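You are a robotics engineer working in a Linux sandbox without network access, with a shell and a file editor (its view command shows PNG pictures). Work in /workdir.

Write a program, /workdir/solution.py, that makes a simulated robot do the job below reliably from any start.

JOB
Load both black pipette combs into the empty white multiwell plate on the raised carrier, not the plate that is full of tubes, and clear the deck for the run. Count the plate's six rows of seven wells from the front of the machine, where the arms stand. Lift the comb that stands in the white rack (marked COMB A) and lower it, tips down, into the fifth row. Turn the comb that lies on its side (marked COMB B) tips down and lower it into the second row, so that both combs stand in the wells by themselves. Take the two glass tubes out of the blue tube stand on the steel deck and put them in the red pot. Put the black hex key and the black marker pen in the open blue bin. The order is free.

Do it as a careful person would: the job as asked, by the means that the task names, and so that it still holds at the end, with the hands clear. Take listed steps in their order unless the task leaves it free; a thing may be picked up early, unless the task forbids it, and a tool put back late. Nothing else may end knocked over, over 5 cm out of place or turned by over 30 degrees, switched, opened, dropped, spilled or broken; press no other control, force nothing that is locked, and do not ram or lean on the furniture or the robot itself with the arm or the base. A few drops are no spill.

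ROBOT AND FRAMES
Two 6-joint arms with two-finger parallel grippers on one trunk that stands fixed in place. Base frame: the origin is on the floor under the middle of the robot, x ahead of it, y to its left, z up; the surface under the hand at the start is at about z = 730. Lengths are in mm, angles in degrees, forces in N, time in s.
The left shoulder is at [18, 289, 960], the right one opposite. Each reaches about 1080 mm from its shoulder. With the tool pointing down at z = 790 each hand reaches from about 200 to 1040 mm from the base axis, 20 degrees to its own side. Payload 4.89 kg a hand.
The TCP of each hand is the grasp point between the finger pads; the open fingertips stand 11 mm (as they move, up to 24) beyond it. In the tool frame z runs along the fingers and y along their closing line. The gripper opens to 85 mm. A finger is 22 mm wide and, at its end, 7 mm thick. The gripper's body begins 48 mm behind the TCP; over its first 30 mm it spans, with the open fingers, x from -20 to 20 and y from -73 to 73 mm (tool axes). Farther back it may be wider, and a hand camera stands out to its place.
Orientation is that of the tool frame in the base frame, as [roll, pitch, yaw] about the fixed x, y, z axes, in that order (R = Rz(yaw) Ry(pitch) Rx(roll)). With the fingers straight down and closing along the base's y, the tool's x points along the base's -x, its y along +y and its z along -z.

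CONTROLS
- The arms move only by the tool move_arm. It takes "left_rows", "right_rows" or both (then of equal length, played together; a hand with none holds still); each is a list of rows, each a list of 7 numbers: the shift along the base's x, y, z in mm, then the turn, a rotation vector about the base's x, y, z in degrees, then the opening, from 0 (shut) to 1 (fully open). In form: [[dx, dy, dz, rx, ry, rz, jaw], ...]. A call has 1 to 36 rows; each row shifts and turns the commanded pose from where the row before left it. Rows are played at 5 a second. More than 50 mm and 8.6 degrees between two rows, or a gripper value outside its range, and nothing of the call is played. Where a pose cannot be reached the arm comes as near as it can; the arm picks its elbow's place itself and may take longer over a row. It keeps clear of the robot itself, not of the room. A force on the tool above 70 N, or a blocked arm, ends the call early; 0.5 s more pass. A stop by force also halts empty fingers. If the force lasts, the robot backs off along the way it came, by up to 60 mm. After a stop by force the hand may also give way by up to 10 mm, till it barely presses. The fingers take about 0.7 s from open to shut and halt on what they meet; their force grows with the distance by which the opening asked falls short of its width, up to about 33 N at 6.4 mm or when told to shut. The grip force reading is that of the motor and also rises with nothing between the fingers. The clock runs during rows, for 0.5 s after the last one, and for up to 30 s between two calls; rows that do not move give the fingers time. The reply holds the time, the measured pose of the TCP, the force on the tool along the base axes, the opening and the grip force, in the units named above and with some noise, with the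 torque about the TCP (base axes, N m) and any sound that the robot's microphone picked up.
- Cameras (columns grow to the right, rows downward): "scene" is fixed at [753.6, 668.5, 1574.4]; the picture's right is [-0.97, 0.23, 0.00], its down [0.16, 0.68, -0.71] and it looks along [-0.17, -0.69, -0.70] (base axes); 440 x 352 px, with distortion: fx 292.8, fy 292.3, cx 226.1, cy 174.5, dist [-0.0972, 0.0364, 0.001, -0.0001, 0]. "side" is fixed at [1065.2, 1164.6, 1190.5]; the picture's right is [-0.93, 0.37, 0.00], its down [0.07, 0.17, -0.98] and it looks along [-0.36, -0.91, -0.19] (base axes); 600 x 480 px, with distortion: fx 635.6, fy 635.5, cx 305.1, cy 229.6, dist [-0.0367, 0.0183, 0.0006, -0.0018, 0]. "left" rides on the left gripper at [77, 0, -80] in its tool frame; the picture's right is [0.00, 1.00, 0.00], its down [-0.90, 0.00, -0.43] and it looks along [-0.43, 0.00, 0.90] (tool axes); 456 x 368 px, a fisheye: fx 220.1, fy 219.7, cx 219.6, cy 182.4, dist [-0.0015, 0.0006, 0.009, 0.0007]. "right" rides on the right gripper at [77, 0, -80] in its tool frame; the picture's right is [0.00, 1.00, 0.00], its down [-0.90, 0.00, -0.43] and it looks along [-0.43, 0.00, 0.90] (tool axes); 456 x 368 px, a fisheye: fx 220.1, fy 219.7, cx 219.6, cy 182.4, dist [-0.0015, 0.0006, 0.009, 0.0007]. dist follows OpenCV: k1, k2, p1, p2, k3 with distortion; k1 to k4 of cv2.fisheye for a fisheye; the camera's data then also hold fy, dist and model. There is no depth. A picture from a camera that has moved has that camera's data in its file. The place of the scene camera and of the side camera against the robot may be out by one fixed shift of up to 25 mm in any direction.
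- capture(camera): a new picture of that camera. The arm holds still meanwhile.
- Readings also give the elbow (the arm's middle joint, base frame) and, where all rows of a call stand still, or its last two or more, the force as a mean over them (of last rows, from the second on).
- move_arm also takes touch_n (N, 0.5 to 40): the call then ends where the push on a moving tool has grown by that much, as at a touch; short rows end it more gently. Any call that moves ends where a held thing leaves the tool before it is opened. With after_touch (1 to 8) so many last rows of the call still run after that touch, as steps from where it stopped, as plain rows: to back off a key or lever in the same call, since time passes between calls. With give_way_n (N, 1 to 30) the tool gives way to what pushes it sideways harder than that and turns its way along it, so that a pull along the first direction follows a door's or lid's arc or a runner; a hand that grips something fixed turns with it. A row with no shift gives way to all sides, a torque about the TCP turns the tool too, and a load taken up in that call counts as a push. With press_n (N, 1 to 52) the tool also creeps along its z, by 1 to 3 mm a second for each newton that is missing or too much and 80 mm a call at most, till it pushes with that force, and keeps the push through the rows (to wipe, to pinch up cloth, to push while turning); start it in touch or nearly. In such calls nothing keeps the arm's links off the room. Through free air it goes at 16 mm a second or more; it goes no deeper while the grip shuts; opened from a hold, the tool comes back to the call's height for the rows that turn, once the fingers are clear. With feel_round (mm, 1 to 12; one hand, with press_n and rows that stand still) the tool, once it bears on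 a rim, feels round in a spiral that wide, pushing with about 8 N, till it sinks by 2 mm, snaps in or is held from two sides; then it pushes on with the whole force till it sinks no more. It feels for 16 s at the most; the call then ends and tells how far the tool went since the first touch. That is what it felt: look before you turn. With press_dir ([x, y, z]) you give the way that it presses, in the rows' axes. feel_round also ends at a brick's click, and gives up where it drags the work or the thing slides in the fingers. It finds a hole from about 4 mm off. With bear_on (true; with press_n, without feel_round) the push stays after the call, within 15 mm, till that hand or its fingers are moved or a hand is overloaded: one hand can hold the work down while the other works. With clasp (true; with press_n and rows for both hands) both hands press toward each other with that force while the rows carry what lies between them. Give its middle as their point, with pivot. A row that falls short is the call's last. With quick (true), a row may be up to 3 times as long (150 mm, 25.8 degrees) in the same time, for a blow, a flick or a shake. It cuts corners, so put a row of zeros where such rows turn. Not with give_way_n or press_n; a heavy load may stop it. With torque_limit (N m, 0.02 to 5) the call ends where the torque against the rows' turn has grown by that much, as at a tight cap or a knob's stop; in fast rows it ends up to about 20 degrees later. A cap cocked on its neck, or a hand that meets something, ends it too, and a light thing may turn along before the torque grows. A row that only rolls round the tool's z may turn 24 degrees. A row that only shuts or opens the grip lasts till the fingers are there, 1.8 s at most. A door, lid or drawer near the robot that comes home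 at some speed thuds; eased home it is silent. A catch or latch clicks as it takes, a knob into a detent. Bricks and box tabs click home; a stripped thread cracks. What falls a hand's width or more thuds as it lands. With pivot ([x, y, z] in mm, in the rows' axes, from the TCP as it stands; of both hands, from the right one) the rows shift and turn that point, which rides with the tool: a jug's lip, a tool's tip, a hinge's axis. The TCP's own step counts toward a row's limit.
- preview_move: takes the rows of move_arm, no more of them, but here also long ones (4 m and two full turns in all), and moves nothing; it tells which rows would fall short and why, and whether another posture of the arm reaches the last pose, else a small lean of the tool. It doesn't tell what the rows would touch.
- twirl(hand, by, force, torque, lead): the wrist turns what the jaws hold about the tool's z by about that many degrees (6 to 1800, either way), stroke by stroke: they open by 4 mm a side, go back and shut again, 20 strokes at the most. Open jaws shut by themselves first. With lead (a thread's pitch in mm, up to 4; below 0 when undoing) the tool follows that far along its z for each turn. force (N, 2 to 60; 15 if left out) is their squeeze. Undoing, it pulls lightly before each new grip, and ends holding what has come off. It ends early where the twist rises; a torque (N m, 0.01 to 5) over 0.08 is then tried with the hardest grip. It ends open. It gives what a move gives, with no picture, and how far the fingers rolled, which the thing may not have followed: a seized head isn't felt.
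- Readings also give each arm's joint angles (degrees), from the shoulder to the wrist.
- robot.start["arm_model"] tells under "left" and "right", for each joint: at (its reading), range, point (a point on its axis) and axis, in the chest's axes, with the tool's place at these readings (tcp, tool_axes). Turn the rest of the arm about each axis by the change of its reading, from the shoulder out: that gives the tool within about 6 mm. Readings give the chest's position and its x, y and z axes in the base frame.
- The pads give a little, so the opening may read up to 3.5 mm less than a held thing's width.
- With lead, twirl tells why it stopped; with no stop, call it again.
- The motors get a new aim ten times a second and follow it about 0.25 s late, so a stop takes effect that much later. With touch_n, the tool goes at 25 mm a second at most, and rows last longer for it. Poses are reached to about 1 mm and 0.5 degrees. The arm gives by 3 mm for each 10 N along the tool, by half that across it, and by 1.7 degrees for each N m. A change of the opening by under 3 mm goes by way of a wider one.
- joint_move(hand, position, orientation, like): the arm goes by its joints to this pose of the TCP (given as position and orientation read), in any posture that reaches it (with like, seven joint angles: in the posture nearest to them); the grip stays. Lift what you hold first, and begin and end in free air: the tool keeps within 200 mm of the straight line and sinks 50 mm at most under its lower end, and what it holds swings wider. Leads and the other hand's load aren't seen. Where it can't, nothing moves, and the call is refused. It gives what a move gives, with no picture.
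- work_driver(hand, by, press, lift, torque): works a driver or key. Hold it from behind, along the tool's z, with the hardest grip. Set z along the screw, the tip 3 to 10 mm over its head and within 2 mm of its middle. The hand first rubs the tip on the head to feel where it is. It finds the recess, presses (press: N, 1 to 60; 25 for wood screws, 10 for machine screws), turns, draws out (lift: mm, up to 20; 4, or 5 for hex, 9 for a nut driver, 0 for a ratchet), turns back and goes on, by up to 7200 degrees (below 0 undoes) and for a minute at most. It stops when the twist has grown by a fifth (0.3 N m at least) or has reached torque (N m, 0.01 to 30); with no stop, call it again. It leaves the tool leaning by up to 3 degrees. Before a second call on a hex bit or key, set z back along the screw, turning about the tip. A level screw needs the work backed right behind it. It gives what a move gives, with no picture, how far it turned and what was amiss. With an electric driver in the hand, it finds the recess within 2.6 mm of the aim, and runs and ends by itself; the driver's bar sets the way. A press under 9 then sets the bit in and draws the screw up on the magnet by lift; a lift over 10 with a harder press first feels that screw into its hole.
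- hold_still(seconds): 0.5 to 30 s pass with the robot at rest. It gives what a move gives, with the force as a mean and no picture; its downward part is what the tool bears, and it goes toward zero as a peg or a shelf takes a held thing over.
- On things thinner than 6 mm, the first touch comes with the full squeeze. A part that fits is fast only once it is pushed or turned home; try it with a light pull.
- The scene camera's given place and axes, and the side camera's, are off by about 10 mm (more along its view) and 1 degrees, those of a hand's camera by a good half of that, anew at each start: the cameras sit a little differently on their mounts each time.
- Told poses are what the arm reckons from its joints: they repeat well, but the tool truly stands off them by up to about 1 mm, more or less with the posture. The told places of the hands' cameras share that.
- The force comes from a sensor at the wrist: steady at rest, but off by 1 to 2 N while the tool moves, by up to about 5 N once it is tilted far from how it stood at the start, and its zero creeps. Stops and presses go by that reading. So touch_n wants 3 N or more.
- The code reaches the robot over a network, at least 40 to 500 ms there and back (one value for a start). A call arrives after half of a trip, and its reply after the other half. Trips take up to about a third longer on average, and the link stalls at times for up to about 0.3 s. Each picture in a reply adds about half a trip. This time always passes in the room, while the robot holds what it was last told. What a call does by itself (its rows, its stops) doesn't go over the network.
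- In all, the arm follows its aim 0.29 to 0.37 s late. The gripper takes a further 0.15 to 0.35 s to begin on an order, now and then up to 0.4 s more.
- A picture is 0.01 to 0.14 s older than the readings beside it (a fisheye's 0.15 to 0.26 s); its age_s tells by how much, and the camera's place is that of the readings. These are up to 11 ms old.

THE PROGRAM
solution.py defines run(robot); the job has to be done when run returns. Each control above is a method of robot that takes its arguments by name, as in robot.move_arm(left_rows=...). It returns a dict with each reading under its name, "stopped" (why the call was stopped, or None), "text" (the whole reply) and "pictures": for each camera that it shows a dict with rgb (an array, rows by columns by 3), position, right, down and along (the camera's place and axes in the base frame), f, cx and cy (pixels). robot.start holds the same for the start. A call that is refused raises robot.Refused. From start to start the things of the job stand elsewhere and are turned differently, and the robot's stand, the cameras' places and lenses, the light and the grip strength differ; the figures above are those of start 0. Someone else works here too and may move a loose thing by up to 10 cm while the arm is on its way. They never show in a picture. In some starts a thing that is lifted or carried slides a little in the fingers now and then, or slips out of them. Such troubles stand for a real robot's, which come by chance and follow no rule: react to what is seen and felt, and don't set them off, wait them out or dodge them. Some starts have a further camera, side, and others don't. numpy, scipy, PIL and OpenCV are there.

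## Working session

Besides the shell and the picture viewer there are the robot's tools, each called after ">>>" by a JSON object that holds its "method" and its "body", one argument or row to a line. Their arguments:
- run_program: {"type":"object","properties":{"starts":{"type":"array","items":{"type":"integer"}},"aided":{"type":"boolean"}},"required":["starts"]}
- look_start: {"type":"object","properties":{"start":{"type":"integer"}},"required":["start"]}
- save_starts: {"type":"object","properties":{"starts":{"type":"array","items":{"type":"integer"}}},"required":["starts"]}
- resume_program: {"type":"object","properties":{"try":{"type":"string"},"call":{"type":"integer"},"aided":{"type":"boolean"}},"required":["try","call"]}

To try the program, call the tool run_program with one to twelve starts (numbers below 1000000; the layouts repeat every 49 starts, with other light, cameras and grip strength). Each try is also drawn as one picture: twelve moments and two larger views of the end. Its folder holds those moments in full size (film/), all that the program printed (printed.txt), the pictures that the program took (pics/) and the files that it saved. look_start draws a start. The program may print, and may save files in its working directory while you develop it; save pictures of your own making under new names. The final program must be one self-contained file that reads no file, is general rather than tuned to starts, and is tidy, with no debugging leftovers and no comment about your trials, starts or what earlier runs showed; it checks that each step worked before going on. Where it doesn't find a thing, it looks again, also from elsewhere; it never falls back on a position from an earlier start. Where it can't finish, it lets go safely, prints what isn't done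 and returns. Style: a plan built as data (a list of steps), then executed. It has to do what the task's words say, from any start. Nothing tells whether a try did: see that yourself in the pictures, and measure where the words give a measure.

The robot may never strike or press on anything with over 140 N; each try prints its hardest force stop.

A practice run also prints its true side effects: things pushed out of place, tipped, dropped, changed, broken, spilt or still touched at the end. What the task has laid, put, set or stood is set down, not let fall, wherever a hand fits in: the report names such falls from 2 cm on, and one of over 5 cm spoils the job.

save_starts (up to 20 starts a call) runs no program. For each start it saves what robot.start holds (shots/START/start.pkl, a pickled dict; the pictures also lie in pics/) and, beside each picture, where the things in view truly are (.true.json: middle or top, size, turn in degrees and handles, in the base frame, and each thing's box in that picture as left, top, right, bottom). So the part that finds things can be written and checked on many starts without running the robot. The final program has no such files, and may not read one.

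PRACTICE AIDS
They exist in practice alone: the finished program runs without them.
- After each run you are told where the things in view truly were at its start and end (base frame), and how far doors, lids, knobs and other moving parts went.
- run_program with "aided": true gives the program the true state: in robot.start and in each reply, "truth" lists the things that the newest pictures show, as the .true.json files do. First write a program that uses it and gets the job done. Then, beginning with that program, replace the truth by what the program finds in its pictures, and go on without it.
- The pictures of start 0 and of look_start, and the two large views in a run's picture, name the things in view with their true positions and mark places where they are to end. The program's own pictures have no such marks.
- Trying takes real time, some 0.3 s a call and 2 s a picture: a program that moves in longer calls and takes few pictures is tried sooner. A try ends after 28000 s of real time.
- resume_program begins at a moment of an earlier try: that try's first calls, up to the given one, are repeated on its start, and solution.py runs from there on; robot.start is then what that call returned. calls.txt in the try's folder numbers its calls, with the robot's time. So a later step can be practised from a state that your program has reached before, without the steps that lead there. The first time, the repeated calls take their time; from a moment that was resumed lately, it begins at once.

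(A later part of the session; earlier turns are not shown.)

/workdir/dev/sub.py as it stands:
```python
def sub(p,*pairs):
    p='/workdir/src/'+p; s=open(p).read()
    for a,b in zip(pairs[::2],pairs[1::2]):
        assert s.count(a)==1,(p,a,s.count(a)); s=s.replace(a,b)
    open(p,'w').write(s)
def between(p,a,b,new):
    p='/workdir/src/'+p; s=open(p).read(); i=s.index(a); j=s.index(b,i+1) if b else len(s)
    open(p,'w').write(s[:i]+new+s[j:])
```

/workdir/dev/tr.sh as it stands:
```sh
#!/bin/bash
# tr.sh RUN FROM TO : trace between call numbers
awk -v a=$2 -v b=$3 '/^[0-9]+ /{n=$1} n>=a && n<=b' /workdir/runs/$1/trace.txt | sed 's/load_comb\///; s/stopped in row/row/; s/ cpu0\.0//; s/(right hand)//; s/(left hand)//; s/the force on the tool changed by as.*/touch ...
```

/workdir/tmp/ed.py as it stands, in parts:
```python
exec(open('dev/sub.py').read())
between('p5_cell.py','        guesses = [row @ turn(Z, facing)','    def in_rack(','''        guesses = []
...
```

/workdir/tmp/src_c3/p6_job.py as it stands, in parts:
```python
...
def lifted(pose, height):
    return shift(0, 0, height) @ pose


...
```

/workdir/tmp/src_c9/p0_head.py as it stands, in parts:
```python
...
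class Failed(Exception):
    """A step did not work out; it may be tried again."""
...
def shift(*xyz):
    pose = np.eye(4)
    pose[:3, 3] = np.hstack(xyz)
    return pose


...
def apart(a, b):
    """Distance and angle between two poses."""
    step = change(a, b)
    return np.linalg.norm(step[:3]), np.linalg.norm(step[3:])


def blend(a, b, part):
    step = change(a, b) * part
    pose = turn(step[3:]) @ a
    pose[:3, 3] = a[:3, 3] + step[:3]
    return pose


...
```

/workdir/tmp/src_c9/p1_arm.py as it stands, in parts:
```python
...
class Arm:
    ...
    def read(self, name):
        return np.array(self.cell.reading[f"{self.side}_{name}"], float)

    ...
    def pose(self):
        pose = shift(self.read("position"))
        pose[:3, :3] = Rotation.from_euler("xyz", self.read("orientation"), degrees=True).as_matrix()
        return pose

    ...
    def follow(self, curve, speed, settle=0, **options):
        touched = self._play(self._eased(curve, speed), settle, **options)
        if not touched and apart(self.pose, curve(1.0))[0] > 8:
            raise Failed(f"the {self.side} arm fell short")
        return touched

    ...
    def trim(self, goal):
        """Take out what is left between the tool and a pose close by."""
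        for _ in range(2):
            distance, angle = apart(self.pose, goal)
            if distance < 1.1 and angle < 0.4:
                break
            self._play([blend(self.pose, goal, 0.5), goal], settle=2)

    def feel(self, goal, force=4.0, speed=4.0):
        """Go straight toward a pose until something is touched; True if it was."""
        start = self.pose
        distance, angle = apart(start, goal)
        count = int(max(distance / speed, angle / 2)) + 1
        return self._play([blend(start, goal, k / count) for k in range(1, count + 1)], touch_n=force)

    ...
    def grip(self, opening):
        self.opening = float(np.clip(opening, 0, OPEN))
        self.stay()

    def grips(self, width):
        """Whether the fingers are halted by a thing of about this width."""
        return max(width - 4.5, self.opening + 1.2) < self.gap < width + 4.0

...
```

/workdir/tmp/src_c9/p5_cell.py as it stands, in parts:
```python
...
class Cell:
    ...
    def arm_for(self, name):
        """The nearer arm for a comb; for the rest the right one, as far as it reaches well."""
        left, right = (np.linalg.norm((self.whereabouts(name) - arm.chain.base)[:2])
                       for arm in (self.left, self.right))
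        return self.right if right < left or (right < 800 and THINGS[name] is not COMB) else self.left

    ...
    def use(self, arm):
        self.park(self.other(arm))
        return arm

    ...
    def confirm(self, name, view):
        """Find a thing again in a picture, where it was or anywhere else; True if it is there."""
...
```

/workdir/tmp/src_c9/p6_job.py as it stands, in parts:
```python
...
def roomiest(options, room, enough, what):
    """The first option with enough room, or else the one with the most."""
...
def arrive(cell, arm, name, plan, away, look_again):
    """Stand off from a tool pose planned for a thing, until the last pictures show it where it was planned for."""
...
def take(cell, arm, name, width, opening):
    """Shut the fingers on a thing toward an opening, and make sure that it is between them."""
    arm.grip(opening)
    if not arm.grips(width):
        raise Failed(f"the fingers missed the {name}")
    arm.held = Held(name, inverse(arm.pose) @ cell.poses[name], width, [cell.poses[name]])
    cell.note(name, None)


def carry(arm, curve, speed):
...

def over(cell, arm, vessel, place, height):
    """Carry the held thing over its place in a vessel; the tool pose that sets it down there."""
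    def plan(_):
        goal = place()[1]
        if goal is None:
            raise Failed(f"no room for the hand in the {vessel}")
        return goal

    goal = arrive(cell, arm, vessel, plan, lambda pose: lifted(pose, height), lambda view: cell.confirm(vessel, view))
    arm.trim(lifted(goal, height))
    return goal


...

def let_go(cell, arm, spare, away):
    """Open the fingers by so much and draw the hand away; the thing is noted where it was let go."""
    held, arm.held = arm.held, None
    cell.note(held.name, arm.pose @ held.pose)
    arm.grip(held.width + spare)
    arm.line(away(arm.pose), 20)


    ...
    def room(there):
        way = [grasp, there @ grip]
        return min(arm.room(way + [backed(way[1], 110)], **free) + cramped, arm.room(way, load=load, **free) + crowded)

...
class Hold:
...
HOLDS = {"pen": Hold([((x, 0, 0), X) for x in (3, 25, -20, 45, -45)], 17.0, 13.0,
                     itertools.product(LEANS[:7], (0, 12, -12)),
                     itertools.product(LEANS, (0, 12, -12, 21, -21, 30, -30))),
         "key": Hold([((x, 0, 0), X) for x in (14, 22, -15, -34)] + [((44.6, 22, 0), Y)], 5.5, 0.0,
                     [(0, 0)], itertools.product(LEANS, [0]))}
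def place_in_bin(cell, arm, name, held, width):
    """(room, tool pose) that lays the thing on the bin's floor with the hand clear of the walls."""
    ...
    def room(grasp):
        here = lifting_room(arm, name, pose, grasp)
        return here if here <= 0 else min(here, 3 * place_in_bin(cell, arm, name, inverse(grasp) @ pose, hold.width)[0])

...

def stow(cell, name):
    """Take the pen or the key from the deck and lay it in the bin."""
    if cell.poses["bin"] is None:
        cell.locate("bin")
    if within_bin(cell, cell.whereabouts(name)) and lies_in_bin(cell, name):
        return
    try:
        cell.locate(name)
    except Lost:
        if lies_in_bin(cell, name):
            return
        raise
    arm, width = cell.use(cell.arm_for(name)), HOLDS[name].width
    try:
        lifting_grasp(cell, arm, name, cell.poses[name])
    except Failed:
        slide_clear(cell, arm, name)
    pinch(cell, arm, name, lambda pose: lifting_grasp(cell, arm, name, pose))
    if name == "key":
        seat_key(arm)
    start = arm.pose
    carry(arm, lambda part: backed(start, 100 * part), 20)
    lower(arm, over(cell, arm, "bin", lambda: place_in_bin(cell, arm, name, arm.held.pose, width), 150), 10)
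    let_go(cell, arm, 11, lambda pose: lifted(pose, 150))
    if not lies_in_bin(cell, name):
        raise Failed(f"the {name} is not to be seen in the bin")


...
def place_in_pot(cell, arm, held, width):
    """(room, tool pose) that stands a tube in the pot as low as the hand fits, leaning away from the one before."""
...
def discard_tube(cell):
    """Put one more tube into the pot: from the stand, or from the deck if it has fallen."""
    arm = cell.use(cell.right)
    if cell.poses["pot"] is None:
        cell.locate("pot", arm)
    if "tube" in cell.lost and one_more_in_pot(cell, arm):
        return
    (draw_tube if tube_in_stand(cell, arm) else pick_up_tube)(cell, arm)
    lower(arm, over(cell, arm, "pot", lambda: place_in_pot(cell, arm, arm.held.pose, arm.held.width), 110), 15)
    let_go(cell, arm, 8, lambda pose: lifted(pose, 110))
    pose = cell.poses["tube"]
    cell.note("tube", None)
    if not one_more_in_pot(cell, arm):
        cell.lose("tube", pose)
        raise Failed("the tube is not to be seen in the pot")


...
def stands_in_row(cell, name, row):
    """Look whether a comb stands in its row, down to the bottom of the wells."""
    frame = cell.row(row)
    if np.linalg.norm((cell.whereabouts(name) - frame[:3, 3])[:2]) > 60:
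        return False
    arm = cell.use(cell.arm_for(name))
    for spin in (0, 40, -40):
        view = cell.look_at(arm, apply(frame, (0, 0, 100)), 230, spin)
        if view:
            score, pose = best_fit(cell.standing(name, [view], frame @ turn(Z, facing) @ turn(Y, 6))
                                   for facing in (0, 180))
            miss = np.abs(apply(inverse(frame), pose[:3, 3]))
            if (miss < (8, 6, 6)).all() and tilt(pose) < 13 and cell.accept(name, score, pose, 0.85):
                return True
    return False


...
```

```bash
cd /workdir && python3 - <<'EOF'
exec(open('dev/sub.py').read())
sub('p6_job.py', '''    arm.grip(opening)
    if not arm.grips(width):
''', '''    arm.grip(opening)
    for _ in range(3):
        if opening == 0 and arm.read("grasp_force") < 15:          # they stalled short of their full squeeze
            arm.grip(width + 9)
            arm.grip(opening)
    if not arm.grips(width):
''')
between('p6_job.py', 'def over(', 'def let_go(', '''def bring(cell, arm, vessel, place, away):
    """Carry the held thing up to a vessel; the tool pose that sets it down in there."""
    def plan(_):
        goal = place()[1]
        if goal is None:
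            raise Failed(f"no room for the hand in the {vessel}")
        return goal

    goal = arrive(cell, arm, vessel, plan, away, lambda view: cell.confirm(vessel, view))
    arm.held.free_at = arm.pose[2, 3]
    return goal


def lower(arm, goal, height, margin):
    """Lower the held thing from a height until it rests on the floor of a vessel."""
    arm.trim(lifted(goal, height))
    if not arm.feel(lifted(goal, margin), 8.0, 5.0):
        arm.feel(lifted(goal, -6), 3.5, 1.6)
    if arm.pose[2, 3] - goal[2, 3] > 25:
        raise Failed(f"the {arm.held.name} caught on something above the floor")


''')
sub('p6_job.py', '''    lower(arm, over(cell, arm, "bin", lambda: place_in_bin(cell, arm, name, arm.held.pose, width), 150), 10)
    let_go(cell, arm, 11, lambda pose: lifted(pose, 150))
''', '''    lay_in_bin(cell, arm)
''', '''    lower(arm, over(cell, arm, "pot", lambda: place_in_pot(cell, arm, arm.held.pose, arm.held.width), 110), 15)
''', '''    goal = bring(cell, arm, "pot", lambda: place_in_pot(cell, arm, arm.held.pose, arm.held.width),
                 lambda pose: lifted(pose, 110))
    lower(arm, goal, 110, 15)
''', '''    arm, width = cell.use(cell.arm_for(name)), HOLDS[name].width
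''', '''    arm = cell.use(cell.arm_for(name))
''', '''def stow(cell, name):''', '''def lay_in_bin(cell, arm):
    """Look at the bin from beside it, so that the held thing does not hang over its floor, then lay that in."""
    def beside(goal):
        above = lifted(goal, 150)
        sides = sorted((shift(side * cell.poses["bin"][:3, 1]) @ above for side in (130, -130)),
                       key=lambda pose: apart(pose, arm.pose)[0])
        return roomiest(sides + [above], lambda pose: arm.room([pose, above]), 10, "over the bin")

    held = arm.held
    goal = bring(cell, arm, "bin", lambda: place_in_bin(cell, arm, held.name, held.pose, held.width), beside)
    start = arm.pose
    arm.follow(lambda part: lifted(blend(start, lifted(goal, 150), min(1.0, 2.7 * part)),
                                   -106 * max(0.0, 1.5 * part - 0.5)), 24, settle=1)
    lower(arm, goal, 44, 10)
    let_go(cell, arm, 11, lambda pose: lifted(pose, 150))


def stow(cell, name):''')
EOF
./mk.sh dev/spy.py; grep -h "note: bin" runs/039_start22[5-9]/trace.txt | sed 's/.*ERR/ERR/' | head -30; cat dev/skip.py | head -30
```

```text
2141 solution.py
ERR[0.1, 1.1, 0.5] tyaw0.0 tilt0/0.0 cpu0.0
ERR[-0.2, 0.9, 0.5] tyaw0.0 tilt0/0.0 cpu0.0
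ERR[-0.2, 1.2, 0.5] tyaw0.0 tilt0/0.0 cpu0.0
ERR[-0.1, 0.7, 0.5] tyaw0.0 tilt0/0.0 cpu0.0
ERR[-0.1, 1.1, 0.5] tyaw0.0 tilt0/0.0 cpu0.0
ERR[0.7, -0.0, 0.5] tyaw0.0 tilt0/0.0 cpu0.0
ERR[0.5, 0.6, 0.5] tyaw0.0 tilt0/0.0 cpu0.0
ERR[0.3, 0.9, 0.5] tyaw0.0 tilt0/0.0 cpu0.0
ERR[-0.1, 0.8, 0.5] tyaw0.0 tilt0/0.0 cpu0.0
ERR[0.8, -1.2, 0.5] tyaw92.0 tilt0/0.0 cpu0.0
ERR[-0.9, -1.0, 0.5] tyaw92.0 tilt0/0.0 cpu0.0
ERR[0.3, 0.2, 0.5] tyaw91.0 tilt0/0.0 cpu0.0
ERR[-0.8, 0.5, 0.5] tyaw91.0 tilt0/0.0 cpu0.0
ERR[0.2, 0.1, 0.5] tyaw92.0 tilt0/0.0 cpu0.0
ERR[0.3, -1.0, 0.5] tyaw-153.0 tilt0/0.0 cpu0.0
ERR[0.4, -0.6, 0.5] tyaw-153.0 tilt0/0.0 cpu0.0
ERR[0.4, -0.6, 0.5] tyaw-153.0 tilt0/0.0 cpu0.0
ERR[0.5, -0.7, 0.5] tyaw-153.0 tilt0/0.0 cpu0.0
ERR[0.3, -0.2, 0.5] tyaw-153.0 tilt0/0.0 cpu0.0
ERR[-0.3, -0.6, 0.5] tyaw0.0 tilt0/0.0 cpu0.0
ERR[-0.8, 0.6, 0.5] tyaw0.0 tilt0/0.0 cpu0.0
ERR[-0.2, 0.9, 0.5] tyaw0.0 tilt0/0.0 cpu0.0
ERR[-0.5, 0.7, 0.5] tyaw0.0 tilt0/0.0 cpu0.0
ERR[-0.4, 0.9, 0.5] tyaw0.0 tilt0/0.0 cpu0.0

def _plain_run(robot):
    cell = Cell(robot)
    for title, action, arguments in PLAN:
        for _ in range(2):
            try:
                action(cell, *arguments); print(f"done: {title}"); break
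            except Slipped as trouble:
                arm = min((cell.left, cell.right), key=lambda a: a.gap - a.opening if a.opening < 25 else 99)
                print(title, 'SLIP', _r(arm.pose[:3, 3], 0), robot.last['stopped'], robot.last.get('heard'))
                robot.hold_still(seconds=1.5); arm.look()
                o = robot.r.capture(camera='scene')
                key = 'comb' if 'comb' in title else 'tube' if 'tube' in title else 'key' if 'key' in title else 'pen'
                print([(t['centre'], t['yaw'], t['tilt']) for t in o['truth'] + (SPY.truth or []) if key in t['name'] and not (key == 'tube' and t['centre'][2] > 940)])
                recover(cell); break
            except (Failed, robot.Refused) as trouble:
                print(f"{title}: {trouble}"); recover(cell)
_run = _plain_run
```

>>> {"method": "run_program", "body": {
  "starts": [235,236,237,238,239,240],
  "aided": true
}}

```text
start 235: the program ran to its end; ended at 577 s after 184 calls; force stops 0; side effects: none; picture: runs/040_start235/film.png
truly, at the start (base frame, mm): pipette comb middle [550.0, 290.0, 815.0], turned -90.0 degrees; left plate fifth row top [826.0, -233.0, 964.0], turned -90.0 degrees; pipette comb middle [815.0, 41.0, 751.0], turned -82.0 degrees; left plate second row top [736.0, -233.0, 964.0], turned -90.0 degrees; glass tube middle [550.0, -286.0, 788.0], turned -90.0 degrees; reject pot middle [441.0, -271.0, 773.0], turned -160.0 degrees; glass tube middle [550.0, -358.0, 788.0], turned -90.0 degrees; hex key middle [568.0, -89.0, 732.0], turned -9.0 degrees; parts bin middle [325.0, -29.0, 792.0], turned -2.0 degrees; marker pen middle [308.0, -310.0, 739.0], turned 130.0 degrees; glass tube middle [705.0, -400.0,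 955.0], turned -90.0 degrees; glass tube middle [705.0, -428.0, 955.0], turned -90.0 degrees; glass tube middle [705.0, -457.0, 955.0], turned -90.0 degrees; glass tube middle [736.0, -400.0, 955.0], turned -90.0 degrees; glass tube middle [705.0, -485.0, 955.0], turned -90.0 degrees; glass tube middle [736.0, -428.0, 955.0], turned -90.0 degrees
truly, at the end (base frame, mm): pipette comb middle [844.0, -233.0, 1043.0], turned -90.0 degrees; left plate fifth row top [827.0, -233.0, 964.0], turned -90.0 degrees; pipette comb middle [753.0, -233.0, 1043.0], turned -90.0 degrees; left plate second row top [736.0, -233.0, 964.0], turned -90.0 degrees; glass tube middle [417.0, -272.0, 777.0], turned -154.0 degrees; reject pot middle [441.0, -271.0, 773.0], turned -160.0 degrees; glass tube middle [465.0, -269.0, 778.0], turned -119.0 degrees; hex key middle [568.0, -89.0, 732.0], turned -9.0 degrees; parts bin middle [325.0, -29.0, 792.0], turned -2.0 degrees; marker pen middle [325.0, -5.0, 743.0], turned -93.0 degrees; spray bottle trigger middle [536.0, 753.0, 955.0], turned to -0.0 degrees (shut 0.0, open 20.0); glass tube middle [705.0, -570.0, 955.0], turned -90.0 degrees; glass tube middle [705.0, -542.0, 955.0], turned -90.0 degrees
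truly, parts that move: spray bottle trigger turns from 0 (shut) to 20 (open) degrees: -0 at the start, -0 to -0 on the way, -0 at the end; plate carrier turns from 0 (shut) to 180 (open) degrees: 0 at the start, 0 to 0 on the way, -0 at the end; black feed screw turns from 0 (shut) to 360 (open) degrees: -0 at the start, -0 to -0 on the way, -0 at the end; digital scale tare button slides from 0 (shut) to 2 (open) mm: -0 at the start, -0 to -0 on the way, -0 at the end
[93] hex key into the bin: no room for the hand to slide the key
[95] hex key into the bin: no room for the hand to slide the key
[97] hex key into the bin: no room for the hand to slide the key
[99] hex key into the bin: no room for the hand to slide the key
[101] hex key into the bin: no room for the hand to slide the key
[103] hex key into the bin: no room for the hand to slide the key
[105] hex key into the bin: no room for the hand to slide the key
[107] hex key into the bin: no room for the hand to slide the key
[184] not done: hex key into the bin

start 236: the program ran to its end; ended at 648 s after 192 calls; force stops 0; side effects: none; picture: runs/040_start236/film.png
truly, at the start (base frame, mm): pipette comb middle [600.0, 290.0, 815.0], turned -90.0 degrees; left plate fifth row top [876.0, -233.0, 964.0], turned -90.0 degrees; pipette comb middle [865.0, 41.0, 751.0], turned -82.0 degrees; left plate second row top [786.0, -233.0, 964.0], turned -90.0 degrees; glass tube middle [600.0, -286.0, 788.0], turned -90.0 degrees; reject pot middle [496.0, -523.0, 773.0], turned -78.0 degrees; glass tube middle [600.0, -358.0, 788.0], turned -90.0 degrees; hex key middle [375.0, -192.0, 732.0], turned -69.0 degrees; parts bin middle [415.0, 107.0, 792.0], turned 6.0 degrees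; marker pen middle [512.0, -349.0, 739.0], turned -118.0 degrees; glass tube middle [755.0, -400.0, 955.0], turned -90.0 degrees; glass tube middle [755.0, -428.0, 955.0], turned -90.0 degrees; glass tube middle [755.0, -457.0, 955.0], turned -90.0 degrees; glass tube middle [786.0, -400.0, 955.0], turned -90.0 degrees; glass tube middle [755.0, -485.0, 955.0], turned -90.0 degrees; glass tube middle [786.0, -428.0, 955.0], turned -90.0 degrees
truly, at the end (base frame, mm): pipette comb middle [894.0, -232.0, 1043.0], turned -90.0 degrees; left plate fifth row top [877.0, -233.0, 964.0], turned -90.0 degrees; pipette comb middle [803.0, -233.0, 1043.0], turned -90.0 degrees; left plate second row top [786.0, -233.0, 964.0], turned -90.0 degrees; glass tube middle [519.0, -524.0, 778.0], turned -119.0 degrees; reject pot middle [496.0, -523.0, 773.0], turned -78.0 degrees; glass tube middle [472.0, -520.0, 778.0], turned -117.0 degrees; hex key middle [399.0, 93.0, 736.0], turned 95.0 degrees; parts bin middle [415.0, 107.0, 792.0], turned 6.0 degrees; marker pen middle [414.0, 106.0, 748.0], turned 98.0 degrees; spray bottle trigger middle [586.0, 753.0, 955.0], turned to -0.0 degrees (shut 0.0, open 20.0)
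truly, parts that move: spray bottle trigger turns from 0 (shut) to 20 (open) degrees: -0 at the start, -0 to -0 on the way, -0 at the end; plate carrier turns from 0 (shut) to 180 (open) degrees: 0 at the start, 0 to 0 on the way, -0 at the end; black feed screw turns from 0 (shut) to 360 (open) degrees: -0 at the start, -0 to -0 on the way, -0 at the end; digital scale tare button slides from 0 (shut) to 2 (open) mm: -0 at the start, -0 to -0 on the way, -0 at the end; reset button slides from 0 (shut) to 4 (open) mm: -0 at the start, -0 to -0 on the way, -0 at the end; middle left machine door turns from 0 (shut) to 100 (open) degrees: 0 at the start, 0 to 0 on the way, 0 at the end; far left machine door turns from 0 (shut) to 100 (open) degrees: 0 at the start, 0 to 0 on the way, 0 at the end; lift column slides from 0 (shut) to 120 (open) mm: -0 at the start, -0 to -0 on the way, -0 at the end
[192] the job is done

start 237: the program ran to its end; ended at 581 s after 216 calls; force stops 0; side effects: none; picture: runs/040_start237/film.png
truly, at the start (base frame, mm): pipette comb middle [550.0, 340.0, 815.0], turned -90.0 degrees; pipette comb middle [815.0, 91.0, 751.0], turned -82.0 degrees; left plate second row top [735.0, -183.0, 964.0], turned -90.0 degrees; glass tube middle [550.0, -236.0, 788.0], turned -90.0 degrees; reject pot middle [406.0, -323.0, 773.0], turned -60.0 degrees; glass tube middle [550.0, -308.0, 788.0], turned -90.0 degrees; hex key middle [571.0, -93.0, 732.0], turned 163.0 degrees; parts bin middle [351.0, 206.0, 792.0], turned -153.0 degrees; marker pen middle [381.0, -158.0, 739.0], turned 41.0 degrees; glass tube middle [705.0, -350.0, 955.0], turned -90.0 degrees; glass tube middle [705.0, -378.0, 955.0],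 turned -90.0 degrees; glass tube middle [705.0, -407.0, 955.0], turned -90.0 degrees; glass tube middle [736.0, -350.0, 955.0], turned -90.0 degrees; glass tube middle [705.0, -435.0, 955.0], turned -90.0 degrees; glass tube middle [736.0, -379.0, 955.0], turned -90.0 degrees; glass tube middle [736.0, -407.0, 955.0], turned -90.0 degrees
truly, at the end (base frame, mm): pipette comb middle [844.0, -183.0, 1043.0], turned -90.0 degrees; pipette comb middle [753.0, -183.0, 1043.0], turned -90.0 degrees; left plate second row top [736.0, -183.0, 964.0], turned -90.0 degrees; glass tube middle [383.0, -326.0, 778.0], turned -112.0 degrees; reject pot middle [406.0, -323.0, 773.0], turned -60.0 degrees; glass tube middle [429.0, -326.0, 778.0], turned -117.0 degrees; hex key middle [375.0, 202.0, 736.0], turned 117.0 degrees; parts bin middle [351.0, 206.0, 792.0], turned -153.0 degrees; marker pen middle [345.0, 205.0, 742.0], turned -63.0 degrees; glass tube middle [705.0, -520.0, 955.0], turned -90.0 degrees
truly, parts that move: plate carrier turns from 0 (shut) to 180 (open) degrees: 0 at the start, 0 to 0 on the way, -0 at the end; spray bottle trigger turns from 0 (shut) to 20 (open) degrees: -0 at the start, -0 to -0 on the way, -0 at the end; black feed screw turns from 0 (shut) to 360 (open) degrees: -0 at the start, -0 to -0 on the way, -0 at the end; digital scale tare button slides from 0 (shut) to 2 (open) mm: -0 at the start, -0 to -0 on the way, -0 at the end; lift column slides from 0 (shut) to 120 (open) mm: -0 at the start, -0 to -0 on the way, -0 at the end; far left machine door turns from 0 (shut) to 100 (open) degrees: 0 at the start, 0 to 0 on the way, 0 at the end; middle left machine door turns from 0 (shut) to 100 (open) degrees: 0 at the start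, 0 to 0 on the way, 0 at the end
[107] hex key into the bin: the key slipped out of the fingers
[216] the job is done

start 238: the program ran to its end; ended at 602 s after 214 calls; force stops 0; side effects: none; picture: runs/040_start238/film.png
truly, at the start (base frame, mm): pipette comb middle [650.0, 340.0, 815.0], turned -90.0 degrees; pipette comb middle [915.0, 91.0, 751.0], turned -82.0 degrees; left plate second row top [835.0, -183.0, 964.0], turned -90.0 degrees; glass tube middle [650.0, -236.0, 788.0], turned -90.0 degrees; reject pot middle [406.0, -222.0, 773.0], turned 3.0 degrees; glass tube middle [650.0, -308.0, 788.0], turned -90.0 degrees; hex key middle [612.0, -113.0, 732.0], turned -30.0 degrees; parts bin middle [418.0, 150.0, 792.0], turned 175.0 degrees; marker pen middle [421.0, -67.0, 739.0], turned -155.0 degrees
truly, at the end (base frame, mm): pipette comb middle [944.0, -184.0, 1043.0], turned -90.0 degrees; pipette comb middle [853.0, -183.0, 1043.0], turned -90.0 degrees; left plate second row top [836.0, -184.0, 964.0], turned -90.0 degrees; glass tube middle [430.0, -223.0, 778.0], turned -88.0 degrees; reject pot middle [406.0, -222.0, 773.0], turned 3.0 degrees; glass tube middle [382.0, -226.0, 778.0], turned -165.0 degrees; hex key middle [434.0, 133.0, 736.0], turned -96.0 degrees; parts bin middle [418.0, 150.0, 792.0], turned 175.0 degrees; marker pen middle [420.0, 152.0, 747.0], turned -95.0 degrees
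truly, parts that move: spray bottle trigger turns from 0 (shut) to 20 (open) degrees: -0 at the start, -0 to -0 on the way, -0 at the end; plate carrier turns from 0 (shut) to 180 (open) degrees: 0 at the start, 0 to 0 on the way, -0 at the end; black feed screw turns from 0 (shut) to 360 (open) degrees: -0 at the start, -0 to -0 on the way, -0 at the end; digital scale tare button slides from 0 (shut) to 2 (open) mm: -0 at the start, -0 to -0 on the way, -0 at the end; lift column slides from 0 (shut) to 120 (open) mm: -0 at the start, -0 to -0 on the way, -0 at the end; middle left machine door turns from 0 (shut) to 100 (open) degrees: 0 at the start, 0 to 0 on the way, 0 at the end; far left machine door turns from 0 (shut) to 100 (open) degrees: 0 at the start, 0 to 0 on the way, 0 at the end
[131] marker pen into the bin: the fingers missed the pen
[214] the job is done

start 239: the program ran to its end; ended at 607 s after 208 calls; force stops 0; side effects: none; picture: runs/040_start239/film.png
truly, at the start (base frame, mm): pipette comb middle [600.0, 390.0, 815.0], turned -90.0 degrees; left plate fifth row top [876.0, -133.0, 964.0], turned -90.0 degrees; pipette comb middle [865.0, 141.0, 751.0], turned -82.0 degrees; left plate second row top [785.0, -133.0, 964.0], turned -90.0 degrees; glass tube middle [600.0, -186.0, 788.0], turned -90.0 degrees; reject pot middle [475.0, -234.0, 773.0], turned 131.0 degrees; glass tube middle [600.0, -258.0, 788.0], turned -90.0 degrees; hex key middle [694.0, -133.0, 732.0], turned -156.0 degrees; parts bin middle [402.0, 198.0, 792.0], turned 39.0 degrees; marker pen middle [445.0, -13.0, 739.0], turned 38.0 degrees
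truly, at the end (base frame, mm): pipette comb middle [894.0, -134.0, 1043.0], turned -90.0 degrees; pipette comb middle [803.0, -133.0, 1043.0], turned -90.0 degrees; left plate second row top [786.0, -133.0, 964.0], turned -90.0 degrees; glass tube middle [451.0, -236.0, 778.0], turned -116.0 degrees; reject pot middle [475.0, -234.0, 773.0], turned 131.0 degrees; glass tube middle [498.0, -231.0, 778.0], turned -110.0 degrees; hex key middle [405.0, 219.0, 736.0], turned -52.0 degrees; parts bin middle [402.0, 198.0, 792.0], turned 39.0 degrees; marker pen middle [374.0, 177.0, 742.0], turned 130.0 degrees; spray bottle trigger middle [586.0, 852.0, 955.0], turned to -0.0 degrees (shut 0.0, open 20.0)
truly, parts that move: spray bottle trigger turns from 0 (shut) to 20 (open) degrees: -0 at the start, -0 to -0 on the way, -0 at the end; plate carrier turns from 0 (shut) to 180 (open) degrees: 0 at the start, 0 to 0 on the way, -0 at the end; black feed screw turns from 0 (shut) to 360 (open) degrees: -0 at the start, -0 to -0 on the way, -0 at the end; digital scale tare button slides from 0 (shut) to 2 (open) mm: -0 at the start, -0 to -0 on the way, -0 at the end; lift column slides from 0 (shut) to 120 (open) mm: -0 at the start, -0 to -0 on the way, -0 at the end; far left machine door turns from 0 (shut) to 100 (open) degrees: 0 at the start, 0 to 0 on the way, 0 at the end; middle left machine door turns from 0 (shut) to 100 (open) degrees: 0 at the start, 0 to 0 on the way, 0 at the end
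[96] hex key into the bin: out of reach of the right arm
[208] the job is done

start 240: the program ran to its end; ended at 650 s after 215 calls; force stops 0; side effects: none; picture: runs/040_start240/film.png
truly, at the start (base frame, mm): pipette comb middle [600.0, 340.0, 815.0], turned -90.0 degrees; left plate fifth row top [876.0, -183.0, 964.0], turned -90.0 degrees; pipette comb middle [865.0, 91.0, 751.0], turned -82.0 degrees; left plate second row top [785.0, -183.0, 964.0], turned -90.0 degrees; glass tube middle [600.0, -236.0, 788.0], turned -90.0 degrees; reject pot middle [340.0, -251.0, 773.0], turned 173.0 degrees; glass tube middle [600.0, -308.0, 788.0], turned -90.0 degrees; hex key middle [668.0, -118.0, 732.0], turned 75.0 degrees; parts bin middle [400.0, 103.0, 792.0], turned -76.0 degrees; marker pen middle [427.0, -103.0, 739.0], turned -84.0 degrees
truly, at the end (base frame, mm): pipette comb middle [894.0, -184.0, 1043.0], turned -90.0 degrees; pipette comb middle [803.0, -184.0, 1043.0], turned -90.0 degrees; left plate second row top [786.0, -184.0, 964.0], turned -90.0 degrees; glass tube middle [316.0, -249.0, 778.0], turned -121.0 degrees; reject pot middle [340.0, -251.0, 773.0], turned 173.0 degrees; glass tube middle [363.0, -252.0, 778.0], turned -119.0 degrees; hex key middle [385.0, 117.0, 736.0], turned 13.0 degrees; parts bin middle [400.0, 103.0, 792.0], turned -76.0 degrees; marker pen middle [403.0, 81.0, 742.0], turned 15.0 degrees
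truly, parts that move: spray bottle trigger turns from 0 (shut) to 20 (open) degrees: -0 at the start, -0 to -0 on the way, -0 at the end; plate carrier turns from 0 (shut) to 180 (open) degrees: 0 at the start, 0 to 0 on the way, -0 at the end; black feed screw turns from 0 (shut) to 360 (open) degrees: -0 at the start, -0 to -0 on the way, -0 at the end; digital scale tare button slides from 0 (shut) to 2 (open) mm: -0 at the start, -0 to -0 on the way, -0 at the end; middle left machine door turns from 0 (shut) to 100 (open) degrees: 0 at the start, 0 to 0 on the way, 0 at the end; lift column slides from 0 (shut) to 120 (open) mm: -0 at the start, -0 to -0 on the way, -0 at the end
[135] marker pen into the bin: the fingers missed the pen
[215] the job is done
```

```bash
cd /workdir && dev/tr.sh 040_start235 88 95 170; echo; dev/tr.sh 040_start239 92 104 170; echo;  dev/tr.sh 040_start238 120 135 170 | grep -v accept; echo; dev/tr.sh 040_start240 124 140 170 | grep -v accept; cat dev/lib.py dev/m5.py | head -60
```

```text
88 t265 r attempt/discard_tube/let_go/grip/stay n3 -> [418.7 -270.3 832.4] F[-0.5 0.0 0.4] T[0.0 -0.07 -0.01] gap31.1 g0.0
89 t268 r attempt/discard_tube/let_go/line n8 -> [418.6 -270.4 942.6] F[-0.7 -0.2 -0.4] T[0.03 -0.12 -0.02] gap31.1 g0.1
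      note: tube None
90 t271 r attempt/discard_tube/one_more_in_pot/look_at/travel n8 -> [469.8 -259.2 913.8] F[-0.3 0.3 0.1] T[-0.06 -0.04 0.0] gap31.1 g0.2
91 PIC33 right attempt/discard_tube/one_more_in_pot/look_at
      note: pot [441.1 -270.2 730.0] yaw0.0  ERR[0.1 0.8 -0.0] tyaw-160.0 tilt0/0.0
      accept: pot 0.68 True
      one_more_in_pot: True 0.217 cpu0.6
## done: second tube into the pot
92 t274 r attempt/stow/locate/look_closely/look_at/travel n9 -> [559.2 -94.2 877.9] F[-0.7 -0.1 0.1] T[0.02 -0.12 -0.03] gap31.1 g0.1
93 PIC34 right attempt/stow/locate/look_closely/look_at
      note: key [565.6 -103.7 730.0] yaw-8.8  ERR[-0.1 0.6 0.5] tyaw-9.0 tilt0/0.0
      accept: key 0.59 True
## hex key into the bin: no room for the hand to slide the key
94 t283 r attempt/stow/locate/look_closely/look_at/travel n5 -> [559.9 -93.9 877.8] F[-0.8 -0.1 -0.2] T[0.02 -0.15 -0.04] gap31.1 g0.1
95 PIC35 right attempt/stow/locate/look_closely/look_at
      note: key [565.4 -104.0 730.0] yaw-8.8  ERR[-0.3 0.3 0.5] tyaw-9.0 tilt0/0.0
      accept: key 0.54 True
## hex key into the bin: no room for the hand to slide the key

92 PIC33 right attempt/discard_tube/one_more_in_pot/look_at
      note: pot [474.9 -233.7 730.0] yaw-0.0  ERR[-0.1 0.3 -0.0] tyaw131.0 tilt0/0.0
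      accept: pot 0.76 True
      one_more_in_pot: True 0.206 cpu0.6
## done: second tube into the pot
93 t282 r attempt/stow/locate/look_closely/look_at/travel n8 -> [625.1 -164.1 920.5] F[-1.0 -1.0 0.4] T[0.11 -0.12 0.02] gap31.5 g0.0
94 PIC34 right attempt/stow/locate/look_closely/look_at
      note: key [688.7 -118.8 730.0] yaw-156.0  ERR[1.0 0.0 0.5] tyaw-156.0 tilt0/0.0
      accept: key 0.47 True
95 t286 r attempt/stow/slide_clear/pinch/approach/arrive/travel n6 -> [626.4 -147.3 846.6] F[-0.9 -0.7 0.4] T[0.08 -0.09 0.02] gap14.5 g0.1
96 PIC35 right attempt/stow/slide_clear/pinch/approach/arrive
      accept: key 0.28 False
      spot: key 0.20 cpu0.7
      spot: key 0.41 cpu0.7
      note: key [692.3 -117.3 735.0] yaw25.5 z[0.0 0.0 -1.0] ERR[5.0 1.7 0.5] tyaw-156.0 tilt0/180.0
      accept: key 0.41 True
## hex key into the bin: out of reach of the right arm
97 t291 r attempt/stow/locate/look_closely/look_at/travel n6 -> [629.4 -162.3 919.6] F[-0.8 -0.6 -0.1] T[0.07 -0.11 0.02] gap14.5 g0.0
98 PIC36 right attempt/stow/locate/look_closely/look_at
      note: key [691.7 -117.0 735.0] yaw24.1 z[0.0 -0.0 -1.0] ERR[4.0 1.9 0.5] tyaw-156.0 tilt0/180.0
      accept: key 0.51 True
99 t298 r attempt/stow/slide_clear/pinch/approach/arrive/travel n6 -> [627.8 -144.9 847.1] F[-0.8 -1.3 0.1] T[0.15 -0.1 0.04] gap14.5 g0.1
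100 PIC37 right attempt/stow/slide_clear/pinch/approach/arrive
      note: key [691.5 -116.6 735.0] yaw24.1 z[-0.0 -0.0 -1.0] ERR[3.8 2.2 0.5] tyaw-156.0 tilt0/180.0
      accept: key 0.35 True
101 t300 r attempt/stow/slide_clear/pinch/close_in/line n5 -> [648.3 -135.8 805.3] F[-0.6 -1.4 0.6] T[0.13 -0.04 0.07] gap14.5 g0.0
102 t303 r attempt/stow/slide_clear/pinch/close_in/feel n10 -> [668.5 -127.3 763.2] F[-1.3 -0.9 0.2] T[0.11 -0.17 0.01] gap14.5 g0.1
103 t306 r attempt/stow/slide_clear/pinch/feel n12 -> [668.2 -127.5 756.9] F[-0.3 -0.2 0.5] T[0.06 -0.07 0.0] gap14.5 g0.0 STOP row 11 : touch
104 t308 r attempt/stow/slide_clear/pinch/press n4 -> [668.1 -127.5 756.8] F[-1.3 -0.7 4.1] T[0.07 -0.11 -0.01] gap14.5 g0.0

120 t342 r attempt/stow/lies_in_bin/look_at/travel n25 -> [423.3 157.0 926.5] F[-0.2 -0.2 0.1] T[0.05 -0.01 -0.01] gap16.8 g0.0
121 PIC38 right attempt/stow/lies_in_bin/look_at
      note: bin [417.9 149.7 730.0] yaw85.1  ERR[-0.1 -0.3 0.5] tyaw175.0 tilt0/0.0
      spot: key 0.57 cpu0.6
      spot: key 0.30 cpu0.5
      note: key [418.9 134.6 735.0] yaw-94.9  ERR[0.4 0.3 1.5] tyaw-96.0 tilt0/0.0
## done: hex key into the bin
122 t346 r attempt/stow/locate/look_closely/look_at/travel n10 -> [433.2 -56.6 899.8] F[0.2 0.2 0.2] T[-0.01 0.04 0.0] gap16.8 g0.1
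123 PIC39 right attempt/stow/locate/look_closely/look_at
      note: pen [421.5 -68.7 730.0] yaw-155.0  ERR[0.5 -1.7 -0.0] tyaw-155.0 tilt0/0.0
124 t350 r attempt/stow/pinch/approach/arrive/travel n7 -> [418.5 -69.9 854.3] F[0.0 -0.3 0.4] T[0.07 0.02 -0.01] gap26.0 g0.0
125 PIC40 right attempt/stow/pinch/approach/arrive
      note: pen [420.9 -68.3 730.0] yaw-154.9  ERR[-0.1 -1.3 -0.0] tyaw-155.0 tilt0/0.0
126 t352 r attempt/stow/pinch/close_in/line n5 -> [419.1 -69.6 806.8] F[0.3 -0.2 0.4] T[0.04 0.05 0.0] gap26.0 g0.1
127 t355 r attempt/stow/pinch/close_in/feel n10 -> [418.1 -70.3 761.5] F[-0.2 -0.3 0.4] T[0.06 -0.01 -0.01] gap26.0 g0.0
128 t356 r attempt/stow/pinch/close_in/trim n4 -> [418.0 -69.4 760.3] F[-0.1 -0.2 0.5] T[0.05 0.02 0.0] gap26.0 g0.1
129 t359 r attempt/stow/pinch/feel n11 -> [418.1 -69.4 753.6] F[0.5 -0.1 0.7] T[0.03 0.03 0.01] gap26.0 g0.1 STOP row 9 : touch
130 t360 r attempt/stow/pinch/press n4 -> [418.1 -69.4 753.6] F[-0.6 -1.1 5.8] T[0.05 0.08 -0.01] gap26.0 g0.0
131 t362 r attempt/stow/pinch/take/grip/stay n3 -> [417.9 -68.7 754.0] F[-1.8 0.2 8.4] T[0.04 0.08 0.01] gap13.2 g1.3
## marker pen into the bin: the fingers missed the pen
132 t365 r attempt/recover/line n9 -> [417.6 -69.0 841.5] F[0.2 -0.4 -0.1] T[0.06 0.04 0.01] gap12.8 g0.0
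133 t368 r attempt/stow/locate/look_closely/look_at/travel n7 -> [433.6 -57.0 899.6] F[-0.1 0.0 -0.2] T[0.03 -0.02 0.01] gap12.8 g0.1
134 PIC41 right attempt/stow/locate/look_closely/look_at
      spot: pen 0.81 cpu1.4
      note: pen [489.6 -133.8 730.0] yaw-142.7  ERR[-1.4 0.2 1.0] tyaw-143.0 tilt145/0.0
135 t377 r attempt/stow/pinch/approach/arrive/travel n29 -> [487.3 -135.4 854.4] F[-0.2 -0.1 0.0] T[0.03 -0.02 0.01] gap26.0 g0.0

124 t373 r attempt/stow/lies_in_bin/look_at/travel n10 -> [406.5 109.9 926.6] F[-0.3 0.0 0.3] T[0.01 -0.06 -0.01] gap16.8 g0.1
125 PIC38 right attempt/stow/lies_in_bin/look_at
      note: bin [400.8 103.4 730.0] yaw-166.1  ERR[0.8 0.4 0.5] tyaw-76.0 tilt0/0.0
      spot: key 0.51 cpu0.6
      spot: key 0.19 cpu0.5
      note: key [388.2 100.3 735.0] yaw12.4  ERR[-1.1 -0.6 1.5] tyaw13.0 tilt0/0.0
## done: hex key into the bin
126 t378 r attempt/stow/locate/look_closely/look_at/travel n10 -> [441.3 -92.6 900.0] F[-0.9 0.7 0.8] T[-0.11 -0.13 0.0] gap16.8 g0.1
127 PIC39 right attempt/stow/locate/look_closely/look_at
      note: pen [428.0 -104.0 730.0] yaw-84.0  ERR[1.0 -1.0 -0.0] tyaw-84.0 tilt0/0.0
128 t385 r attempt/stow/pinch/approach/arrive/travel n21 -> [428.4 -106.9 854.0] F[-0.4 0.1 0.4] T[-0.01 -0.08 0.0] gap26.0 g0.0
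129 PIC40 right attempt/stow/pinch/approach/arrive
      note: pen [428.0 -103.6 730.0] yaw-83.8  ERR[1.0 -0.6 -0.0] tyaw-84.0 tilt0/0.0
130 t388 r attempt/stow/pinch/close_in/line n5 -> [428.4 -106.6 807.1] F[0.1 0.5 1.1] T[-0.07 0.0 0.01] gap26.0 g0.1
131 t391 r attempt/stow/pinch/close_in/feel n10 -> [428.1 -106.6 760.6] F[-0.5 0.2 0.8] T[-0.03 -0.08 0.0] gap26.0 g0.1
132 t393 r attempt/stow/pinch/close_in/trim n4 -> [428.0 -106.7 760.6] F[0.0 0.6 0.5] T[-0.1 0.0 -0.01] gap26.0 g0.1
133 t396 r attempt/stow/pinch/feel n12 -> [428.3 -107.0 754.0] F[-0.8 0.3 1.2] T[-0.05 -0.08 -0.01] gap26.0 g0.2 STOP row 11 : touch
134 t397 r attempt/stow/pinch/press n4 -> [428.4 -107.0 753.9] F[-1.1 -0.3 6.3] T[-0.08 0.04 0.01] gap26.0 g0.8
135 t400 r attempt/stow/pinch/take/grip/stay n3 -> [428.2 -106.9 754.3] F[-1.7 -0.7 8.5] T[-0.02 0.04 -0.02] gap11.2 g1.0
## marker pen into the bin: the fingers missed the pen
136 t403 r attempt/recover/line n9 -> [428.2 -106.8 841.5] F[-0.3 0.0 -0.5] T[0.0 -0.04 -0.02] gap13.2 g0.0
137 t408 r attempt/stow/locate/look_closely/look_at/travel n21 -> [441.0 -93.0 899.7] F[-0.3 -0.1 0.0] T[0.01 -0.05 0.0] gap13.2 g0.0
138 PIC41 right attempt/stow/locate/look_closely/look_at
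      spot: pen 0.22 cpu1.3
139 t414 r attempt/stow/locate/look_closely/look_at/travel n13 -> [431.6 -122.0 1044.7] F[-0.2 0.5 0.4] T[-0.06 -0.04 0.0] gap13.2 g0.0
140 PIC42 right attempt/stow/locate/look_closely/look_at
      spot: pen 0.66 cpu1.6
      note: pen [519.0 -128.9 730.0] yaw-64.2  ERR[1.0 -0.9 -1.0] tyaw-65.0 tilt72/0.0
import pickle, glob, sys, os, time
import numpy as np, cv2
np.set_printoptions(suppress=True, precision=2, linewidth=170)
for _f in sorted(glob.glob('/workdir/src/p[0-9]_*.py')):
    exec(compile(open(_f).read(), _f, 'exec'))
def toolpose(state, side):
    p=shift(state[f'{side}_position']); p[:3,:3]=Rotation.from_euler('xyz',state[f'{side}_orientation'],degrees=True).as_matrix(); return p
def loadlog(run):
    d=pickle.load(open(f'/workdir/runs/{run}/log.pkl','rb'))
    if isinstance(d,dict): return d['log'],d.get('start')
    return d,None
def mkview(e,mount=None):
    s=e['state']; c=e['cam']
    return View(e['pic'],np.zeros(6) if mount is None else np.array(mount,float),toolpose(s,c),s[f'{c}_finger_gap'])
def montage(ims,out,cols=3):
    h=max(i.shape[0] for i in ims);w=max(i.shape[1] for i in ims)
    M=np.zeros(((len(ims)+cols-1)//cols*h,cols*w,3),np.uint8)
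    for k,i in enumerate(ims):
        r,c=divmod(k,cols)
        if i.ndim==2: i=np.dstack([i]*3)
        M[r*h:r*h+i.shape[0],c*w:c*w+i.shape[1]]=i
    cv2.imwrite(out,M[:,:,::-1])
def big(view,sc=2):
    return cv2.resize(view.rgb.astype(np.uint8),None,fx=sc,fy=sc,interpolation=cv2.INTER_CUBIC)
def dots(im,px,sc=2,col=(255,0,0),r=1):
    for p in np.reshape(px,(-1,2)):
        if np.isfinite(p).all() and np.abs(p).max()<2000: cv2.circle(im,(int(((p[0]+.5)*sc-.5)*8),int(((p[1]+.5)*sc-.5)*8)),int(r*8),col,-1,cv2.LINE_AA,3)
    return im
COL={(0,-1):(255,60,60),(0,1):(60,160,255),(0,0):(0,255,0),(1,1):(255,255,0),(2,1):(255,255,0),(3,1):(255,200,0)}
def overlay(view,shape,pose,sc=3,thin=.5,crop=True,im=None,r=.8,margin=20):
    im=big(view,sc) if im is None else im
    rows=shape.edges(view,pose,4*thin)[0]; px=view.project(apply(pose,rows[:,:3]))
    for p,q in zip(px,rows): dots(im,p,sc,COL[(int(q[6]),int(q[7]))],r)
    if crop and len(px):
        a=np.maximum(px.min(0)-margin,0).astype(int)*sc; b=(px.max(0)+margin).astype(int)*sc
        im=im[a[1]:b[1],a[0]:b[0]]
    return im
def oldviews(run,M):
    log,_=loadlog(run); out=[]
    for e in log:
        if 'cam' not in e or e['cam'] not in M: out.append(None); continue
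        if 'pic' not in e: e['pic']=e['pictures'][e['cam']]
        v=mkview(e,M[e['cam']]); v.tag=e['tag']; v.truth=e['truth']; out.append(v)
    return out
M0={'right':[3.59,5.83,16.66,-0.09,0.36,0.06],'left':[5.98,3.26,8.49,0.28,0.6,0.26]}
def ortho(v,P,ar,br,sc=5,step=10):
    a=np.arange(ar[0],ar[1],1/sc); b=np.arange(br[0],br[1],1/sc)
    A,B=np.meshgrid(a,b); im=cv2.remap(v.rgb,v.project(apply(P,np.dstack([A,B,A*0]))).astype(np.float32),None,cv2.INTER_CUBIC).clip(0,255).astype(np.uint8)
    ov=im.copy()
    for x in range(int(np.ceil(ar[0]/step))*step,int(ar[1]),step):
        c=int(round((x-ar[0])*sc)); cv2.line(ov,(c,0),(c,9999),(0,255,0),1)
        for i in (im,ov): cv2.putText(i,str(x),(c-8,10),0,.35,(255,255,0),1)
    for y in range(int(np.ceil(br[0]/step))*step,int(br[1]),step):
        c=int(round((y-br[0])*sc)); cv2.line(ov,(0,c),(9999,c),(0,255,0),1)
        for i in (im,ov): cv2.putText(i,str(y),(0,c+4),0,.35,(255,255,0),1)
    return cv2.addWeighted(im,.8,ov,.2,0)
def closeness(S,views,pose,sig=.8):
    t=0;n=0
    for v in views:
        rows=S.edges(v,pose)[0]; m,w=S._misses(v,pose,rows,2.5)
```

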